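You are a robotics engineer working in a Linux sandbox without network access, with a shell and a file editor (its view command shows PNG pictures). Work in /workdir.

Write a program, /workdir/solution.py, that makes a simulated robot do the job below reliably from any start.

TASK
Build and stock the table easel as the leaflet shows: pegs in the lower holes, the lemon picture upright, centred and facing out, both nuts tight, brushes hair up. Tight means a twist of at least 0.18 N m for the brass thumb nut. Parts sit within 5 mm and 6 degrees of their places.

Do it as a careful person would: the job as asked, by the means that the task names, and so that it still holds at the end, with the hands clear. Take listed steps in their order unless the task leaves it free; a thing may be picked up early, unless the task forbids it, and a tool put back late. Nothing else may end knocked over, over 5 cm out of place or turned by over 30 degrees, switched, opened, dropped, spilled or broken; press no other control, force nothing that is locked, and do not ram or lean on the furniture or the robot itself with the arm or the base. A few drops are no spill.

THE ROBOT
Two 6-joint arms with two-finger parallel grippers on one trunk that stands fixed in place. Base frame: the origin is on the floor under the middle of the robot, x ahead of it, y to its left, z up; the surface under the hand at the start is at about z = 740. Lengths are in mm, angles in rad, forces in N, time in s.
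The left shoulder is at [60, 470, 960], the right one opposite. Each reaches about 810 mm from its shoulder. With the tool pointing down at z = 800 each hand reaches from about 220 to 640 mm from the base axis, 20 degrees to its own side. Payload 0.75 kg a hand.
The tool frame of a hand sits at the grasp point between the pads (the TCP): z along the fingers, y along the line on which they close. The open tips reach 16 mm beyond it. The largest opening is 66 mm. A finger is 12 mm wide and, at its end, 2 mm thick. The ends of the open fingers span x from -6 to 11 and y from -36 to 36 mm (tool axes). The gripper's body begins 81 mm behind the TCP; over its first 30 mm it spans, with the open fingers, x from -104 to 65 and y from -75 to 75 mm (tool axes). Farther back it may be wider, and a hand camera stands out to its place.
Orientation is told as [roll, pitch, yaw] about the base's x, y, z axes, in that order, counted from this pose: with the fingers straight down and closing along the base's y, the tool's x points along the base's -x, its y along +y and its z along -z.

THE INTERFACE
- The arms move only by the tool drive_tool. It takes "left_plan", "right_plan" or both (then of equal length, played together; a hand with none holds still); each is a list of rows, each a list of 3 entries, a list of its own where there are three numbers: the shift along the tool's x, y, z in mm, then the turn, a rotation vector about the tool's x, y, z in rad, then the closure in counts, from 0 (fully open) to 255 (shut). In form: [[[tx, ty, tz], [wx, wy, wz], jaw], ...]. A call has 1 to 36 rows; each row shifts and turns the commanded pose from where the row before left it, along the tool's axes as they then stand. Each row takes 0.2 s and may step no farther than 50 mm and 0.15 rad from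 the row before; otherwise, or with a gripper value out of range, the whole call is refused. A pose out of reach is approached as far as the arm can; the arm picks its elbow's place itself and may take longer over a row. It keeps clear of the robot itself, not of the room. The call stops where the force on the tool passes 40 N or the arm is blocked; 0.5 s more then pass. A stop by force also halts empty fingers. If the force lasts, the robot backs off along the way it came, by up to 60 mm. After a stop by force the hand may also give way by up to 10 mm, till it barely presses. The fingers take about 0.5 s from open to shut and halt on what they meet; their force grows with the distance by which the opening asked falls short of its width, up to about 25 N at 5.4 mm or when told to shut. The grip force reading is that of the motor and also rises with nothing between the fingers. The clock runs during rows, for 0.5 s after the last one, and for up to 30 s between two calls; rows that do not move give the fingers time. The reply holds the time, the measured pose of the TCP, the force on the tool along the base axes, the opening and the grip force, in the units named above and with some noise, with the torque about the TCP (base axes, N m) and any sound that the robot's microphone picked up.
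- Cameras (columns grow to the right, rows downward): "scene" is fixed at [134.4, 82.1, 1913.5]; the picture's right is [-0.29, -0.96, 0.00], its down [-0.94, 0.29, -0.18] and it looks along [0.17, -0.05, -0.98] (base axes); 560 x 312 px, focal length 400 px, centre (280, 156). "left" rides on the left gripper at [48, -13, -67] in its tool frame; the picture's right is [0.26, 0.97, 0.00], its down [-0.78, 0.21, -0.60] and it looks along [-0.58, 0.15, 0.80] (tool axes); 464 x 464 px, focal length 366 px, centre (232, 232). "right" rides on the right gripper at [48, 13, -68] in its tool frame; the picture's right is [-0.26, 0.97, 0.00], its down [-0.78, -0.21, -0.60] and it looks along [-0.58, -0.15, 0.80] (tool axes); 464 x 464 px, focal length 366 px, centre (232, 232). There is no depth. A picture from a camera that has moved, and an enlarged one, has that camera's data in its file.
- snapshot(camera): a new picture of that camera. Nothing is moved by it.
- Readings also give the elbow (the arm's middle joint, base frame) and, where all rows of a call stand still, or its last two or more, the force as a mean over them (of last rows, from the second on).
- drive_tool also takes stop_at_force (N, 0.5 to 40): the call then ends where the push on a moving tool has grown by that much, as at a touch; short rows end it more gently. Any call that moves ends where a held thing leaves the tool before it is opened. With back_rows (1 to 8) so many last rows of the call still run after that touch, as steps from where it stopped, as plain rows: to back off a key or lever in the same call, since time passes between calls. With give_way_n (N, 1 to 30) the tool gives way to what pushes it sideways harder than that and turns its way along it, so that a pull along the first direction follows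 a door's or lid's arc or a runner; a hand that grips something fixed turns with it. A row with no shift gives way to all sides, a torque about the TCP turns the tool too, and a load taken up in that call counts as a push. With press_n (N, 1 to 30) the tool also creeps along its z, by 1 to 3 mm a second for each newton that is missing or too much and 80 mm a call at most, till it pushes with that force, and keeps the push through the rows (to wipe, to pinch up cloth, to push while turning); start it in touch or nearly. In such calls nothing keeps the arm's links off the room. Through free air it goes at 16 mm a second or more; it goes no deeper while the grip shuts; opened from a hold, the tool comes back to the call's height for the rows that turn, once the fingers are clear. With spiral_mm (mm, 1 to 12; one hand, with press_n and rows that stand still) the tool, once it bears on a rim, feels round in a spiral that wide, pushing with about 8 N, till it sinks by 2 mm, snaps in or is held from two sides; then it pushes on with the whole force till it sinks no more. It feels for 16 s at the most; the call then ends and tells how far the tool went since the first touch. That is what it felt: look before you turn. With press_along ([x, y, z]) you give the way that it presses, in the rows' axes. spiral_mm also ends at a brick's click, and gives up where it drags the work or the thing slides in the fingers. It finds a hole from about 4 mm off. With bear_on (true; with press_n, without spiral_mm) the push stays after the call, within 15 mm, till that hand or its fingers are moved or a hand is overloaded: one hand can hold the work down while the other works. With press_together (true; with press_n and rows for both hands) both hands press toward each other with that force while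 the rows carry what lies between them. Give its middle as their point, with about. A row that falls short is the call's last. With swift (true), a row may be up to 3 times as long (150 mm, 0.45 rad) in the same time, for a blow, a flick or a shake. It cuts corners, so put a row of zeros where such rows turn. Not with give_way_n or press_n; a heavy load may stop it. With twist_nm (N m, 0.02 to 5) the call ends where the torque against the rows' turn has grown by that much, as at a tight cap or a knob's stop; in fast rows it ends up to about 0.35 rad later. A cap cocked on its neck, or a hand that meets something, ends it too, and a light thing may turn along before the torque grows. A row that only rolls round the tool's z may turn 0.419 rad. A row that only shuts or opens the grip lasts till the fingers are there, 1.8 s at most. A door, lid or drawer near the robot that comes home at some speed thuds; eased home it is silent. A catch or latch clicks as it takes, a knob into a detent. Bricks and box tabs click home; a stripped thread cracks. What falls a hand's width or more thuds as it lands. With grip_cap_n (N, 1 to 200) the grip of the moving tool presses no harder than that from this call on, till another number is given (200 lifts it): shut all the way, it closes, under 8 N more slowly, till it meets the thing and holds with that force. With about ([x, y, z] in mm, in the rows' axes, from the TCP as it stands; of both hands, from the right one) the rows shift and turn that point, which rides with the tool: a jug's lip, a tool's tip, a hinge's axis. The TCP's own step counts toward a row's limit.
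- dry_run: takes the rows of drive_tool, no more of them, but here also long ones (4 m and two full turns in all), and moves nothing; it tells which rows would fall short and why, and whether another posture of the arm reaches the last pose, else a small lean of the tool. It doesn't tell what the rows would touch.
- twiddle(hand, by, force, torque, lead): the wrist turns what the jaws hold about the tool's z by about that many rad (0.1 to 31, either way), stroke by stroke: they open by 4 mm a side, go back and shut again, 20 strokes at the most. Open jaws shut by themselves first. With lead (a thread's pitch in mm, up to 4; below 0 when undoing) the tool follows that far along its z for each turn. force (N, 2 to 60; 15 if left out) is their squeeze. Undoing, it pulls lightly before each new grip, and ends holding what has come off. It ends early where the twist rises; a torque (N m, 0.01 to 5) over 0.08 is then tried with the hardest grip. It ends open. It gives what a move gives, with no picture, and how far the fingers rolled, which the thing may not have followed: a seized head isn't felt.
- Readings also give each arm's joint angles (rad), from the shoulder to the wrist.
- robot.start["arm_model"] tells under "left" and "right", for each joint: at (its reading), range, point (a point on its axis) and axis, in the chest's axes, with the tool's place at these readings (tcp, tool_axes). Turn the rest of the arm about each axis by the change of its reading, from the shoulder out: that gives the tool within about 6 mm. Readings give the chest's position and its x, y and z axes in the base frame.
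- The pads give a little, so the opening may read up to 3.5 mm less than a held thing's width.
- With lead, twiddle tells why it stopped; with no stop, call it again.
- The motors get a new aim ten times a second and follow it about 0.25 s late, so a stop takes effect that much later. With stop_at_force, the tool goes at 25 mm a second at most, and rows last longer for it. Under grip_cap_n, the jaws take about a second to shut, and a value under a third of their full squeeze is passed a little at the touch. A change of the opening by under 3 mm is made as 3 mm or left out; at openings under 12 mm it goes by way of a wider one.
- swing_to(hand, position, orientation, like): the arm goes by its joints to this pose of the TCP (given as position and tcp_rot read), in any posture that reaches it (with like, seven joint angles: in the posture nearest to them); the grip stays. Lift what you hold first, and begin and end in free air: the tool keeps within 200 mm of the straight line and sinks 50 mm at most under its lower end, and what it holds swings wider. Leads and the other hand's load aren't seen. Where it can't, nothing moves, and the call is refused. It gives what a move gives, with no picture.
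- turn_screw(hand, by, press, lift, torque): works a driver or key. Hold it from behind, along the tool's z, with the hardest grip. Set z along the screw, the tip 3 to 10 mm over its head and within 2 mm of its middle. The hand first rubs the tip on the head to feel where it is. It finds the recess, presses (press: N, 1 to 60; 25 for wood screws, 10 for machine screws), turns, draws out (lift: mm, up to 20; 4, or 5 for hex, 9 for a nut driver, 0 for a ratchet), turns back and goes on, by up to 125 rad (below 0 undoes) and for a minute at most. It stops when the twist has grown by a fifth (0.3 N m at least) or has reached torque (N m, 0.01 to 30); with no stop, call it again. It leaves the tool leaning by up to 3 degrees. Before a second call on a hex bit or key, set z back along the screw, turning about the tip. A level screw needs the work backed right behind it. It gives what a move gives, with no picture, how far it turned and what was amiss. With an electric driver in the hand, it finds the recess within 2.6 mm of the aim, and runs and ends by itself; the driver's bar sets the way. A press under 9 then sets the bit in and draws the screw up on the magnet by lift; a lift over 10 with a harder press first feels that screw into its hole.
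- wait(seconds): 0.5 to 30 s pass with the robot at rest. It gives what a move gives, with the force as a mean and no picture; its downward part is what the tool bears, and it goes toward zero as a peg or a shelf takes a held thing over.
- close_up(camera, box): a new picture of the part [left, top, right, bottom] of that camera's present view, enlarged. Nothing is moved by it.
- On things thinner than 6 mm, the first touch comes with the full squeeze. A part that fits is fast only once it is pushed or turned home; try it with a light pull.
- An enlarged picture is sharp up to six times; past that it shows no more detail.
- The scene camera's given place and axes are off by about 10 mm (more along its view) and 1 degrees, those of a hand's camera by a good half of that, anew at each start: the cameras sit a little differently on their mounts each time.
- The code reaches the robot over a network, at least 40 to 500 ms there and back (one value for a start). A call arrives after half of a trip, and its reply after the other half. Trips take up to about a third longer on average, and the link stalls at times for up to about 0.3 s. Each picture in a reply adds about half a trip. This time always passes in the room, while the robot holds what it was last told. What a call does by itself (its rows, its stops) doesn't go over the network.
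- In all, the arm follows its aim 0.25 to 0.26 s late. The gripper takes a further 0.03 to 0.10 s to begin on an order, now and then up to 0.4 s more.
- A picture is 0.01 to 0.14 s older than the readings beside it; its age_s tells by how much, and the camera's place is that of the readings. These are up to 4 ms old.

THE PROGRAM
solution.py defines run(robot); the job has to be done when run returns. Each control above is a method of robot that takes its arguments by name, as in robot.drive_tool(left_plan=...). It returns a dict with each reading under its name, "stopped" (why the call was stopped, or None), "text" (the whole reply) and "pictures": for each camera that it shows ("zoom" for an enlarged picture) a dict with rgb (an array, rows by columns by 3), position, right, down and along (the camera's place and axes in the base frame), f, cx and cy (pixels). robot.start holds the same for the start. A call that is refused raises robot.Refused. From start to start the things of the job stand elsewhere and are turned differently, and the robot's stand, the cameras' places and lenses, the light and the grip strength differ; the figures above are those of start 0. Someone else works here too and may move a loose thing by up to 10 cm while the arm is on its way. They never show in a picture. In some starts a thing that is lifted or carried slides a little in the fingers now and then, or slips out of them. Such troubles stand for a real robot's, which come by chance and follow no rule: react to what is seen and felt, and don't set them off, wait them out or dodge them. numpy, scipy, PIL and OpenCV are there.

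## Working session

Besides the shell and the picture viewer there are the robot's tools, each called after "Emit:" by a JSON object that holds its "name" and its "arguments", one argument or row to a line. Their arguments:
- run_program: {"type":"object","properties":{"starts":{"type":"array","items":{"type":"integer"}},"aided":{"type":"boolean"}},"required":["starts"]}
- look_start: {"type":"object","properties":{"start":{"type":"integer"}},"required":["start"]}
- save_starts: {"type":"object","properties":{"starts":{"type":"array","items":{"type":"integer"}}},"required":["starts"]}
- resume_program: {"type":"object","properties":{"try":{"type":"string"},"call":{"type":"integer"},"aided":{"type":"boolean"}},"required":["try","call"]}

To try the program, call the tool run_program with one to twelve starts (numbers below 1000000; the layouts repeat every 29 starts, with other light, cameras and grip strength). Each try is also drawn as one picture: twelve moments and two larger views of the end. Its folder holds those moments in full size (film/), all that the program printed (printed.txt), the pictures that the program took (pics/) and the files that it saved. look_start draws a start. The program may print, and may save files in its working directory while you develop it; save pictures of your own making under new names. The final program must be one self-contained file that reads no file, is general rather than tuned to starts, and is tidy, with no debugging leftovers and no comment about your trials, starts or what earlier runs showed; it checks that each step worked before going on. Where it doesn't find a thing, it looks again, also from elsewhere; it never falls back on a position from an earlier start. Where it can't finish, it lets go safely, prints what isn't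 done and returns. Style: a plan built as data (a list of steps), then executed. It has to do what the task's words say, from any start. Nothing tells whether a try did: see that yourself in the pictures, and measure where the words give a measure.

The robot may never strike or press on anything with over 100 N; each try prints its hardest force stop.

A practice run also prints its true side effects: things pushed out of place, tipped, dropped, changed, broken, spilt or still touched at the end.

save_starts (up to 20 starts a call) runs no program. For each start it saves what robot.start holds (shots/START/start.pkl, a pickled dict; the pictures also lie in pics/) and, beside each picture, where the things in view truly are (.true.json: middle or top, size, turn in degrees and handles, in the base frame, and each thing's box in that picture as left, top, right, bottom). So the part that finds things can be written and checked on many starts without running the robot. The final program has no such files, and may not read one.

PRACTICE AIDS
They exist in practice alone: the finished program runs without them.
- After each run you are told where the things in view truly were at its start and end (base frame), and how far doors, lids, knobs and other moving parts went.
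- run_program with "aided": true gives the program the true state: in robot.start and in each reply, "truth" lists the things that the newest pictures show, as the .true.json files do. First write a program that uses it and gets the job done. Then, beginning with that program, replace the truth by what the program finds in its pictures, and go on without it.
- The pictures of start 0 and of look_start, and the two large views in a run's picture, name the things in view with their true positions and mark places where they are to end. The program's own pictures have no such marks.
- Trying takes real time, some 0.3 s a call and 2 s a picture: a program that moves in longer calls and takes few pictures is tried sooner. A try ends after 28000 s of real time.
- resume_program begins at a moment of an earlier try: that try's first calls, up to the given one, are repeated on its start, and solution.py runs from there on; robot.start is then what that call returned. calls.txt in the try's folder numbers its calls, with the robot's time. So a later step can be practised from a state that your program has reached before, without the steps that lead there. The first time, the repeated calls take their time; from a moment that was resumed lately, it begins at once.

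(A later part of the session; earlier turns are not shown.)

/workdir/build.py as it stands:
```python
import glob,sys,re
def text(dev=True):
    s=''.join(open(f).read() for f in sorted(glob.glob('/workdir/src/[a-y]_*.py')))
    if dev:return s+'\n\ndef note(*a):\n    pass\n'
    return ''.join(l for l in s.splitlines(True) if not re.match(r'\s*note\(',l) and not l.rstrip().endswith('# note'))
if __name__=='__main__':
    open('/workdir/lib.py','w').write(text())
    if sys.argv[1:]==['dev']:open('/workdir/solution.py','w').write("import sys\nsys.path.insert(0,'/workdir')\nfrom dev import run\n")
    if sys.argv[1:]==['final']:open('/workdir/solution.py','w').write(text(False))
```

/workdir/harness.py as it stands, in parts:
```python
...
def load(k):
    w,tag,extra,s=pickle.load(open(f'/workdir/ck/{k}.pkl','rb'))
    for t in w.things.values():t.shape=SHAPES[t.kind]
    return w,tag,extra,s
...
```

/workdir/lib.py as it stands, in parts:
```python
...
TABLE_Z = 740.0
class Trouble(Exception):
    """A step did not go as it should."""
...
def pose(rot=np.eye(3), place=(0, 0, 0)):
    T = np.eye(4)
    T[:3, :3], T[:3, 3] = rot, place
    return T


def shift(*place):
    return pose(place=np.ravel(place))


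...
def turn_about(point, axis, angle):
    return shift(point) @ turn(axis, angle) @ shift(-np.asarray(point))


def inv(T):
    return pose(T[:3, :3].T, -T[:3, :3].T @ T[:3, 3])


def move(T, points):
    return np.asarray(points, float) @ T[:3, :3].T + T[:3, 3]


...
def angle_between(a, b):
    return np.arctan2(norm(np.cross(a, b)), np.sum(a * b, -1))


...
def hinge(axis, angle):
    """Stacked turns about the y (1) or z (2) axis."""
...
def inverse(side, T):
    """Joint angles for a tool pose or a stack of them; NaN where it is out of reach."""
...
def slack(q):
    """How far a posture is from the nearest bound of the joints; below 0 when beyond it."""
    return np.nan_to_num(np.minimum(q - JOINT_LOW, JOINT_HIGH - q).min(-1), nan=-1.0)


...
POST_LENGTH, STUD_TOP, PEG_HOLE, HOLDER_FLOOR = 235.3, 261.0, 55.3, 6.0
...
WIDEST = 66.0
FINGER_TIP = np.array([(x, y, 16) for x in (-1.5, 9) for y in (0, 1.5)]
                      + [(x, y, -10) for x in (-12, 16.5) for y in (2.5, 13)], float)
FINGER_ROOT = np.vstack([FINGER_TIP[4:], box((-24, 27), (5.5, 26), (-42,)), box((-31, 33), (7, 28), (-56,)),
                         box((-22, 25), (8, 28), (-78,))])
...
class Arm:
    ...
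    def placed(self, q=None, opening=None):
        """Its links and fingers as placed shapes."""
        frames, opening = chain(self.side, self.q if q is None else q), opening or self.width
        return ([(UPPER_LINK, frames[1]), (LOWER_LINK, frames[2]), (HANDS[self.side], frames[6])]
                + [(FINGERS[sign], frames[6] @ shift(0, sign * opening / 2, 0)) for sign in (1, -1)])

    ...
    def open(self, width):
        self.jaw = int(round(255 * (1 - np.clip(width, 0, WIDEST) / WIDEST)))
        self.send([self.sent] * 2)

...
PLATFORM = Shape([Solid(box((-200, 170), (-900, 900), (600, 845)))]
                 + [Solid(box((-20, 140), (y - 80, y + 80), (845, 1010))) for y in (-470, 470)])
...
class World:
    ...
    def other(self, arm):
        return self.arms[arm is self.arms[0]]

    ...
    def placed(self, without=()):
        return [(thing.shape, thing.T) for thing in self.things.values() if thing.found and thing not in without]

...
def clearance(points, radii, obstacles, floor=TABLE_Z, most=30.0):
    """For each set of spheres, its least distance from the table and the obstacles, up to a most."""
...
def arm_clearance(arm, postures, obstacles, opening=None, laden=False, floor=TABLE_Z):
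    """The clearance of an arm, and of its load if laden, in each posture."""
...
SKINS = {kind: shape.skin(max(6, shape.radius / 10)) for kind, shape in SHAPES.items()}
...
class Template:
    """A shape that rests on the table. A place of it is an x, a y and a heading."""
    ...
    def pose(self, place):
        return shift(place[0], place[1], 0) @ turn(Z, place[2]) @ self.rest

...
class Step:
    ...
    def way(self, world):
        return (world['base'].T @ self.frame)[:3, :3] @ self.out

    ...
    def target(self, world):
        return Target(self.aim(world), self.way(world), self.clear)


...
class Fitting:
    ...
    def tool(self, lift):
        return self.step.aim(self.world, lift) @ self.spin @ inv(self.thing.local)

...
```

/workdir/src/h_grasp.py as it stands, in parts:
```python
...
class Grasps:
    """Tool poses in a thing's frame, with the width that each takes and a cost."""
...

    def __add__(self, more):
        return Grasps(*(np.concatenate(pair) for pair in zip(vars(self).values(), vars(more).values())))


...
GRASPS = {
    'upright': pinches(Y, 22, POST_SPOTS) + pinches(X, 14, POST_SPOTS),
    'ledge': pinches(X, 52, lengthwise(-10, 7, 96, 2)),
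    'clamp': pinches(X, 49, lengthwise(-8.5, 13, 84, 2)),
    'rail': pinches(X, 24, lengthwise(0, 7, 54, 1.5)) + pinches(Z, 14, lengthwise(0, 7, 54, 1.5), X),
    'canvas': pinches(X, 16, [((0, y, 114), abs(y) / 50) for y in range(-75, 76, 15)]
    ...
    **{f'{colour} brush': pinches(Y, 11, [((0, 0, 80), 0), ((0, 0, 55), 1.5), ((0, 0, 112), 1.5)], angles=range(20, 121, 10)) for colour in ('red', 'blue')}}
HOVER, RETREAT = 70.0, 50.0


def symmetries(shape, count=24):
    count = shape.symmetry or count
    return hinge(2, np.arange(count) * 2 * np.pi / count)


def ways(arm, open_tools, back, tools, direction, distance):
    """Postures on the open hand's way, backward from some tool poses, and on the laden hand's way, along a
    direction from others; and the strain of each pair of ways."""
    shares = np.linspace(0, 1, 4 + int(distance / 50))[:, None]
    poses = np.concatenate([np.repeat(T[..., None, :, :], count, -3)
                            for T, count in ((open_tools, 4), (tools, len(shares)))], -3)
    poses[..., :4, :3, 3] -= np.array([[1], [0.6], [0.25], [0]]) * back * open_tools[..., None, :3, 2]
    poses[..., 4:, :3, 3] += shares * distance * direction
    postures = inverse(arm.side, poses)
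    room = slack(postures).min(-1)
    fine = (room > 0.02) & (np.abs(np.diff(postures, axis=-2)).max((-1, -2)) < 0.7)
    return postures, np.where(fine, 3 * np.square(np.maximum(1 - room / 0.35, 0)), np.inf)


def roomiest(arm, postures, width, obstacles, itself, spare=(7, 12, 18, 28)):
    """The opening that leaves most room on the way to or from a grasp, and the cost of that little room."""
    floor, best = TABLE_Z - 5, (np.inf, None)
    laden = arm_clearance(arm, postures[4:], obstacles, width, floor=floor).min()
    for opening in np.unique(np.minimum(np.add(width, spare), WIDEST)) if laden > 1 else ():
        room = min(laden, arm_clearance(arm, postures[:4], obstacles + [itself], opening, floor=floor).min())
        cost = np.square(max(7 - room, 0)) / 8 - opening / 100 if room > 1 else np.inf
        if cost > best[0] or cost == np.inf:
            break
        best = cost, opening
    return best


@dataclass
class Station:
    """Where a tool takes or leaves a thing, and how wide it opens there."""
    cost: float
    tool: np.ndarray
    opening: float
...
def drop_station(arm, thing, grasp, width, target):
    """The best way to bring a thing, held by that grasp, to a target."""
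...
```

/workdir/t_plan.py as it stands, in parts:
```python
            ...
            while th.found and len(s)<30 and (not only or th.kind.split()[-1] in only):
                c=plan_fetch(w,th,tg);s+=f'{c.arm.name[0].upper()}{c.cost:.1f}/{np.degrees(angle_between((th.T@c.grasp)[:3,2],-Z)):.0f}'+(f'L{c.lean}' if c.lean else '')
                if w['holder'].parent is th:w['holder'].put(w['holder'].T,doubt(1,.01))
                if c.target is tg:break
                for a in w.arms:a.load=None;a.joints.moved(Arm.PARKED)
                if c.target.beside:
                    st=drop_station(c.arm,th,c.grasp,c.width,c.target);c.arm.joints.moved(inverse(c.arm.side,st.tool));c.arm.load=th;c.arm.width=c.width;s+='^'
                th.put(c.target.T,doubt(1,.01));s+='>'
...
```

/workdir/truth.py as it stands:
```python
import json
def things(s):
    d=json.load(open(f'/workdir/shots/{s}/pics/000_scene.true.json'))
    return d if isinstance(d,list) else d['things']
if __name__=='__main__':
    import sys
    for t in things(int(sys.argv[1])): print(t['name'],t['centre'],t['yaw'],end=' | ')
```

```bash
cd /workdir; python3 - <<'E'
p='src/h_grasp.py';s=open(p).read()
a=s.index("HOVER, RETREAT")
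s=s[:a].replace("""    def __add__(self, more):
        return Grasps(*(np.concatenate(pair) for pair in zip(vars(self).values(), vars(more).values())))
""","""    def __add__(self, more):
        return Grasps(*(np.concatenate(pair) for pair in zip(vars(self).values(), vars(more).values())))
""")+'''HOVER, RETREAT = 70.0, 50.0
LEANS = np.array([0, 0.15, 0.25, 0.35, 0.43, 0.5])
HANDED_OVER = ('canvas', 'ledge', 'clamp', 'rail', 'red brush', 'blue brush')


def symmetries(shape, count):
    count = shape.symmetry or count
    return hinge(2, np.arange(count) * 2 * np.pi / count)


def backed(tool, distance):
    return tool @ shift(0, 0, -distance)


def tipped(lean):
    """A canvas that is too far for an upright hand is pulled forward by its top, so that its holder tips."""
    return turn_about((-30, 0, -HOLDER_FLOOR), Y, -lean)


def forked(lean):
    """How the open hand is set against a grasp to reach over the top of a canvas that it is going to tip."""
    return turn_about((8, 0, 130), Y, -1.6 * lean) @ shift(-20 * (lean > 0), 0, 0)


def hand_at(arm, tool, opening):
    """An arm's links at a tool pose and backed off from there."""
    return [part for back in (0, RETREAT) for part in arm.placed(inverse(arm.side, backed(tool, back)), opening)]


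@dataclass
class Target:
    """Where a thing is to go, the straight way by which it comes in, seen from there, and what will be beside it."""
    T: np.ndarray
    out: np.ndarray
    distance: float
    beside: tuple = ()
    kind: str = 'fitted'


def on_table(T):
    return Target(T, Z, 35.0, kind='table')


def aloft(T, beside=()):
    return Target(T, Z, 0.0, beside, 'aloft')


@dataclass
class Station:
    """Where a tool takes or leaves a thing, how wide it opens there, and how far it tips the thing."""
    cost: float
    tool: np.ndarray = None
    opening: float = 0.0
    lean: float = 0.0


def cheapest(choices):
    return min(choices, key=lambda choice: choice.cost)


class Reach:
    """How well an arm can hold a thing at a target by each grasp. The costs are lower bounds until worked out."""

    def __init__(self, arm, thing, target, wanted=None, turns=24, grasps=None, leans=(0,)):
        self.arm, self.thing, self.target, self.grasps = arm, thing, target, grasps or GRASPS[thing.kind]
        self.which = np.flatnonzero(np.ones(len(self.grasps.T)) if wanted is None else wanted)
        self.tools = target.T @ symmetries(thing.shape, turns).repeat(len(leans), 0) @ self.grasps.T[self.which, None]
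        self.leans, self.stations = np.resize(leans, self.tools.shape[1]), {}
        self.strain = np.square(self.leans / 0.35) + self.lift_off_table()
        forks, tips = (target.T @ np.array([way(lean) for lean in self.leans]) @ inv(target.T) for way in (forked, tipped))
        shares = np.linspace(0, 1, 4 + int(target.distance / 50))
        self.postures = inverse(arm.side, np.stack(
            [backed(forks @ self.tools, share * (RETREAT if target.kind == 'fitted' else HOVER)) for share in (1, 0.6, 0.25, 0)]
            + [tips @ shift(share * target.distance * target.out) @ self.tools for share in shares], 2))
        room = slack(self.postures).min(-1)
        fine = (room > 0.02) & (np.abs(np.diff(self.postures, axis=-2)).max((-1, -2)) < 0.7)
        self.strain += np.where(fine, 3 * np.square(np.maximum(1 - room / 0.35, 0)), np.inf)
        self.costs = np.full(len(self.grasps.T), np.inf)
        self.costs[self.which] = self.strain.min(1)

    def lift_off_table(self):
        """Raises the tools where the fingers would touch the table; gives the cost of that."""
        lowest = (self.tools[..., 2, :3:2] @ np.vstack([FINGER_TIP, FINGER_ROOT])[:, ::2].T).min(-1) + self.tools[..., 2, 3]
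        rise = np.maximum(TABLE_Z + 2 - lowest, 0)
        self.tools[..., 2, 3] += rise
        level = (np.abs(self.tools[..., 2, 1]) < 0.2) & (self.tools[..., 2, 2] < 0.3)
        return np.where((rise < 6.5) & (level | (self.target.kind != 'table')), np.square(rise / 4), np.inf)

    def station(self, g):
        """The best station for a grasp, with the opening that leaves most room."""
        if g not in self.stations:
            self.stations[g] = cheapest([Station(np.inf), *self.tried(g, np.searchsorted(self.which, g))])
            self.costs[g] = self.stations[g].cost
        return self.stations[g]

    def tried(self, g, row):
        obstacles = self.arm.world.placed([self.thing]) + [(PLATFORM, np.eye(4)), *self.target.beside]
        width, some, best = self.grasps.width[g], np.flatnonzero(self.strain[row] < np.inf), np.inf

        def room(postures, opening, *more):
            return arm_clearance(self.arm, postures, obstacles + list(more), opening, floor=TABLE_Z - 5)

        def cost(least):
            return np.where(least > 1, np.square(np.maximum(7 - least, 0)) / 8, np.inf)

        rooms = room(self.postures[row, some, 4], width) if len(some) else np.zeros(0)
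        bounds = self.strain[row, some] + cost(rooms)
        for k in np.argsort(bounds)[:16]:
            if bounds[k] >= best - 0.2:
                break
            postures, lean = self.postures[row, some[k]], self.leans[some[k]]
            laden = room(postures[4:], width).min()
            openings = np.unique(np.minimum(width + np.array([WIDEST] if lean else [7, 12, 18, 28]), WIDEST))
            for opening in openings if laden > 1 else ():
                least = min(laden, room(postures[:4], opening, (self.thing.shape, self.target.T)).min())
                total = self.strain[row, some[k]] + cost(least) + (openings[-1] - opening) / 50
                yield Station(total, self.tools[row, some[k]], opening, lean)
                best = min(best, total)
                if least < min(laden, 7):
                    break


@dataclass
class Carry:
    """One arm's way of taking a thing to a target."""
    cost: float
    arm: Arm = None
    width: float = 0.0
    pick: Station = None
    drop: Station = None
    target: Target = None


def link(start, end, liking=0.0):
    """The best carry between two reaches of an arm."""
    best, own = Carry(np.inf), start.grasps.cost + liking
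    for _ in range(300):
        g = (own + start.costs + end.costs).argmin()
        if own[g] + start.costs[g] + end.costs[g] >= best.cost - 0.2:
            break
        if g not in end.stations:
            end.station(g)
        elif g not in start.stations:
            start.station(g)
        if g in start.stations and g in end.stations:
            best = cheapest([best, Carry(own[g] + start.costs[g] + end.costs[g], start.arm, start.grasps.width[g],
                                         start.station(g), end.station(g), end.target)])
    return best


def free_places(world, thing, count, height=0.0):
    """Random places before and between the arms, well clear of everything, on the table or that high above it."""
    rest = Template(thing.shape, X if thing.kind == 'upright' else Z)
    spots = world.random.uniform((250, -250, -np.pi), (600, 250 if height else 600, np.pi), (20 * count, 3))
    poses = np.array([rest.pose(spot) for spot in spots])
    poses[:, 2, 3] += height * world.random.uniform(0.6, 1.4, len(poses))
    skins = SKINS[thing.kind] @ poses[:, :3, :3].transpose(0, 2, 1) + poses[:, None, :3, 3]
    room = clearance(skins, np.zeros(skins.shape[1]), world.placed([thing]), 0, 70)
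    inside = ((skins[..., :2] > world.table[0] + 25) & (skins[..., :2] < world.table[1] - 25)).all((1, 2))
    before = move(inv(world['base'].T), poses[:, :3, 3]) - (0, 50, 0)
    before = (before[:, 0] < 0) | (np.abs(before[:, 1]) > 260)
    return poses[inside & before & (room > (60 if height else 24))][:count]


def pickers(world, thing):
    """The reaches for a thing where it is: on the table or in a hand."""
    givers = [arm for arm in world.arms if arm.load is thing]
    if givers:
        return [Reach(world.other(arm), thing, aloft(thing.T, hand_at(arm, arm.T, arm.width + 20))) for arm in givers]
    leans = LEANS if world['holder'].parent is thing else (0,)
    return [Reach(arm, thing, on_table(thing.T), turns=72, leans=leans) for arm in world.arms]


def relay(starts, ends, by_air):
    """The whole cost and the first carry of the best way found by a place on the table or by the other hand."""
    thing, world, options = starts[0].thing, starts[0].arm.world, []
    for T in free_places(world, thing, 80 if thing.shape.symmetry else 30, 150 * by_air):
        place = aloft(T) if by_air else on_table(T)
        drops, picks = ([Reach(each.arm, thing, place, each.costs < np.inf, 12) for each in some] for some in (starts, ends))
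        options += [(start, drop, pick, end) for start, drop in zip(starts, drops) for pick, end in zip(picks, ends)
                    if not by_air or start.arm is not end.arm]
    total, best, own = np.inf, None, GRASPS[thing.kind].cost
    for _ in range(40):
        bounds = [(own + a.costs + b.costs).min() + (own + c.costs + d.costs).min() for a, b, c, d in options]
        if min(bounds, default=np.inf) >= total - 0.5:
            break
        start, drop, pick, end = options.pop(np.argmin(bounds))
        first = link(start, drop, by_air * world.random.uniform(0, 1.5) * np.sin(start.grasps.T[:, 1, 3] / 70) * world.random.choice((-1, 1)))
        if first.cost < np.inf:
            if by_air:
                pick.target = aloft(drop.target.T, hand_at(first.arm, first.drop.tool, first.width + 20))
            cost = first.cost + link(pick, end).cost
            total, best = (cost, first) if cost < total else (total, best)
    return total, best


def plan_fetch(world, thing, target):
    """The first carry that brings a thing toward a target: straight there, to the table or to the other hand."""
    starts, ends = pickers(world, thing), [Reach(arm, thing, target) for arm in world.arms]
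    best = cheapest(link(start, end) for start in starts for end in ends if start.arm is end.arm)
    total = best.cost
    for by_air, detour in ((False, 4.0), (True, 6.0)):
        if total > detour + 1.5 and (thing.kind in HANDED_OVER if by_air else thing.kind != 'canvas'):
            cost, first = relay(starts, ends, by_air)
            total, best = (cost + detour, first) if cost + detour < total else (total, best)
    return best


def plan_move(world, thing, places):
    """The best carry of a thing to one of some places on the table."""
    carries = [Carry(np.inf)]
    for start, T in itertools.product(pickers(world, thing), places):
        carries.append(link(start, Reach(start.arm, thing, on_table(T), start.costs < np.inf, 12)))
    return cheapest(carries)


def station_for(arm, target):
    """The best way to bring what a hand holds to a target."""
    held = Grasps(inv(arm.load.local)[None], np.array([arm.width]), np.zeros(1))
    station = Reach(arm, arm.load, target, grasps=held).station(0)
    if station.cost == np.inf:
        raise Trouble(f'the {arm.load.name} cannot be brought there as it is held')
    return station
'''
open(p,'w').write(s)
p='t_plan.py';s=open(p).read()
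s=s.replace("""c=plan_fetch(w,th,tg);s+=f'{c.arm.name[0].upper()}{c.cost:.1f}/{np.degrees(angle_between((th.T@c.grasp)[:3,2],-Z)):.0f}'+(f'L{c.lean}' if c.lean else '')""",
"""c=plan_fetch(w,th,tg)
                if c.arm is None:raise Trouble()
                s+=f'{c.arm.name[0].upper()}{c.cost:.1f}/{np.degrees(angle_between(c.pick.tool[:3,2],-Z)):.0f}'+(f'L{c.pick.lean}' if c.pick.lean else '')""")
s=s.replace("if c.target.beside:","if c.target.kind=='aloft':").replace("st=drop_station(c.arm,th,c.grasp,c.width,c.target);","st=c.drop;")
open(p,'w').write(s)
E
python3 build.py; export OMP_NUM_THREADS=1; (timeout 560 python3 t_plan.py 0 2 4 6 8 10 12 14 16  > /tmp/o1 2>&1 &  timeout 560 python3 t_plan.py 1 3 5 7 9 11 15  >/tmp/o2 2>&1; wait); cat /tmp/o1 /tmp/o2
```

```text
0|[464.  50.]|upr L4.7/0|upr L4.8/0|peg R4.9/12>R3.6/54 10s|peg R2.8/0>L3.2/12 13s|led L4.0/0^>R7.4/60 12s|can R3.7/60L0.15|cla R3.4/20^>L4.0/60 19s|rai L6.3/40 71s|nut L4.1/42|nut R3.5/12>L3.7/30 10s|gre R3.4/0|yel L3.6/30|cup R3.0/10|red R3.6/70|blu R3.2/70|159
2|[514. 100.]|upr L4.7/0|upr L5.0/10|peg R4.2/66|peg R2.8/0>L3.2/66 15s|led L4.6/0>L8.2/60 38s|can R5.3/0L0.5^>L5.4/70 10s|cla R4.0/20>L4.0/50 18s|rai L9.8/40 59s|nut R4.0/24>L3.7/54 12s|nut R5.4/54>L3.9/24|gre R3.3/30|yel L3.4/30|cup R3.4/50|red R3.9/70|blu R3.3/70|175
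4|[514. 100.]|upr L4.7/0|upr L5.0/10|led L4.6/0>L8.2/60 43s|can R4.5/70L0.15|cla R3.5/10>L5.3/60 22s|rai L5.0/0>L5.2/50 62s|nut L3.6/54|nut R3.4/18>L3.5/42 11s|gre R3.3/30|yel L3.4/30|cup R3.4/50|red R4.0/70|blu R3.3/70|156
1|[514. 100.]|upr L4.7/0|upr L5.0/10|peg FAIL|led L12.4/30 13s|can R4.6/70L0.15|cla L4.9/40|rai L7.5/40 66s|nut L3.7/54|nut L4.0/54|gre R3.3/30|yel R3.4/30|cup R3.4/50|red R3.9/70|blu R3.3/70|99
3|[514. 100.]|upr L4.7/0|upr L5.0/10|peg R4.3/66|peg L2.8/0|led L4.6/0>L8.2/40 20s|can R4.0/30L0.35^>L3.9/20 12s|cla R3.8/0>L4.0/50 17s|rai L7.3/40 55s|nut R3.2/12>L3.8/54 11s|nut R3.6/12>L3.7/54 11s|gre L3.9/30|yel R3.4/30|cup R3.4/50|red R3.9/80|blu R3.3/70|150
5|[564. 150.]|upr L4.7/0|upr L5.1/10|peg L3.5/12|peg R2.8/0>L3.3/12 16s|led L4.6/0>L8.6/60 47s|can R3.1/60L0.15^>L4.1/20|cla R3.7/0^>L5.0/70 10s|rai L5.1/0>L8.4/60 161s|nut L3.6/54|nut R3.2/12>L4.6/42 11s|gre L3.7/30|yel R5.5/40|cup R4.5/50|red R6.4/70 19s|blu R4.6/80|286
```

```bash
cd /workdir; python3 - <<'E'
p='src/h_grasp.py';s=open(p).read()
a=s.index("            for opening in openings if laden > 1");b=s.index("@dataclass\nclass Carry")
s=s[:a]+'''            previous = np.inf
            for opening in openings if laden > 1 else ():
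                least = min(laden, room(postures[:4], opening, (self.thing.shape, self.target.T)).min())
                total = self.strain[row, some[k]] + cost(least) + (openings[-1] - opening) / 50
                if total >= previous:
                    break
                yield Station(total, self.tools[row, some[k]], opening, lean)
                best, previous = min(best, total), total


'''+s[b:]
open(p,'w').write(s)
E
python3 build.py; export OMP_NUM_THREADS=1; (timeout 570 python3 t_plan.py 0 2 4 6 8 10 12 14 16  > /tmp/o1 2>&1 &  timeout 570 python3 t_plan.py 15 1 3 5 7 9 11   >/tmp/o2 2>&1; wait); cat /tmp/o1 /tmp/o2
```

```text
0|[464.  50.]|upr L0.8/0|upr L0.9/0|peg R2.0/12>L0.1/30|peg R0.0/24>L0.0/18|led L0.7/0^>R4.0/60|can R2.6/70L0.15|cla R-0.0/0^>L1.1/70|rai L2.4/40|nut L0.0/42|nut R0.2/18>L0.1/24|gre R0.6/0|yel L1.7/40|cup R0.0/10|red R0.0/30|blu R0.0/20|19
2|[514. 100.]|upr L0.8/0|upr L1.1/10|peg R1.4/36|peg R0.0/12>L0.0/18|led L1.2/0>L5.0/50|can R3.3/0L0.5^>L2.2/80|cla R-0.1/10^>L1.2/70|rai L6.1/40|nut R0.2/18>L0.3/54|nut R2.0/36>L0.2/30|gre R1.2/10|yel L1.2/70|cup R0.1/40|red R0.3/70|blu R0.0/40|23
4|[514. 100.]|upr L0.8/0|upr L1.1/10|led L1.2/0>L5.0/50|can R3.3/70L0.15|cla R-0.0/10^>L1.1/80|rai L1.1/0>L1.4/50|nut L0.0/54|nut R0.0/12>L0.2/42|gre R1.2/10|yel L1.2/70|cup R0.1/40|red R0.4/70|blu R0.0/40|19
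6|[564. 150.]|upr L1.2/0|upr L1.1/10|peg R0.3/36>L0.0/54|peg R0.0/24>L0.0/42|led L1.2/0>L7.3/50|can R3.5/0L0.5^>L2.4/80|cla L0.0/0>L2.4/60|rai L1.2/0>L6.5/60 33s|nut R0.3/24>L0.1/54|nut R1.4/42>L0.0/54|gre R1.4/60|yel R3.8/40|cup R1.7/50|red R4.9/70|blu R1.4/60|51
8|[514.   0.]|upr L2.4/10|upr L0.8/0|led L1.2/0>L4.9/50|can R4.1/50L0.15|cla L4.0/50|rai L0.5/0^>R1.7/80 11s|nut R1.0/48|nut R0.2/24>L0.0/54|gre R0.6/0|yel R2.2/50|cup R0.0/20|red R0.0/30|blu R0.0/20|18
10|[514. 150.]|upr L0.9/0|upr L1.3/10|peg L0.0/12|led L1.2/0>L5.3/50|can R-0.1/40^>FAIL|cla R0.7/10^>L1.1/70|rai L1.4/50|nut R0.0/0>L0.0/54|nut L0.0/54|gre R1.4/50|yel L1.9/70|cup R0.7/40|red R1.1/70|blu R0.4/70|18
12|[464. -50.]|upr L3.9/10|upr L0.8/0|peg R0.1/12|peg R0.8/42|led L1.2/0>L4.9/50|can R0.9/40|cla L1.2/50|rai L5.1/40|nut R0.7/42|nut R1.6/54|gre R0.8/0|yel R0.6/0|cup R0.0/0|red R0.0/20|blu R0.0/20|11
14|[514. 150.]|upr L1.1/0|upr L1.3/10|peg R3.3/42|peg L0.0/12|led L10.4/30|can R2.6/20L0.43^>L1.4/40|cla L2.1/50|rai L2.2/40|nut L2.2/42|nut R0.2/24>L0.0/54|gre R1.5/50|yel L1.1/70|cup R0.7/40|red R1.1/70|blu R0.4/70|10
16|[514. 200.]|upr L0.8/0|upr L1.5/20|peg FAIL|peg L2.6/54|led L11.3/30|can R3.4/30L0.43^>L0.4/20|cla L2.0/40|rai L3.3/40|nut FAIL|nut R0.0/12>L0.2/54|gre L0.8/70|yel R3.6/40|cup L0.6/40|red R4.4/70|blu R1.1/70|11
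15|[614.  50.]|upr L5.7/0|upr L0.8/0|peg R5.1/54|led FAIL|can R0.3/50^>L2.5/70|cla FAIL|rai FAIL|nut FAIL|nut R0.0/12>L0.4/54|gre R0.7/70|yel R2.4/40|cup R0.7/40|red R1.9/50|blu R0.7/50|10
1|[514. 100.]|upr L0.8/0|upr L1.1/10|peg FAIL|led L1.2/0>L5.1/50|can R3.5/70L0.15|cla L1.7/40|rai L3.6/40|nut L0.0/54|nut L0.2/30|gre R0.9/60|yel R1.9/30|cup R0.1/40|red R0.3/70|blu R0.0/40|7
3|[514. 100.]|upr L1.0/0|upr L1.1/10|peg R1.4/36|peg L0.0/6|led L1.2/0>L5.5/40|can R1.8/30L0.35^>L0.0/20|cla R2.4/20>L0.6/50|rai L3.4/40|nut R0.1/18>L0.1/54|nut R0.0/0>L0.0/54|gre L1.2/60|yel L1.4/60|cup R0.1/40|red R0.3/70|blu R0.0/40|14
5|[564. 150.]|upr L0.8/0|upr L1.4/10|peg L0.0/24|peg R0.0/12>L0.0/18|led L1.2/0>L7.3/50|can R0.5/60L0.15^>L1.1/20|cla R0.0/10>L3.1/60|rai L1.2/0>L6.5/60 21s|nut L0.2/54|nut R0.0/12>L0.0/54|gre L1.2/70|yel R3.8/40|cup R1.7/50|red R4.9/70|blu R1.4/60|37
7|[514.  50.]|upr L1.1/0|upr L0.8/0|peg R0.6/60|peg R0.1/24>L0.0/12|led L6.8/40|can R2.5/10L0.43^>L2.2/70|cla R-0.0/30^>L1.1/70|rai L1.1/0>L2.5/50 12s|nut L0.2/54|nut R0.0/6>L0.1/54|gre R0.6/70|yel R1.2/10|cup R0.0/30|red R0.0/40|blu R0.0/30|26
9|[514. 150.]|upr L1.0/0|upr L1.3/10|peg L2.0/42|led L7.1/40|can R0.7/30L0.25^>FAIL|cla R0.1/10>L0.6/50|rai L3.1/40|nut R0.1/18>L0.0/54|nut R1.3/36>L0.0/54|gre R1.4/50|yel R2.0/40|cup R0.7/40|red R1.1/70|blu R0.4/70|20
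11|[564.  50.]|upr L1.7/10|upr L1.0/0|peg R1.2/42|peg R0.0/30>L0.1/48|led L1.2/0>L9.2/60|can R6.0/70|cla R1.4/30^>L1.3/80|rai FAIL|nut R0.0/12>L2.0/54|nut R0.0/12>L0.0/54|gre R1.1/60|yel R1.7/40|cup R0.1/40|red R0.4/60|blu R0.1/40|20
```

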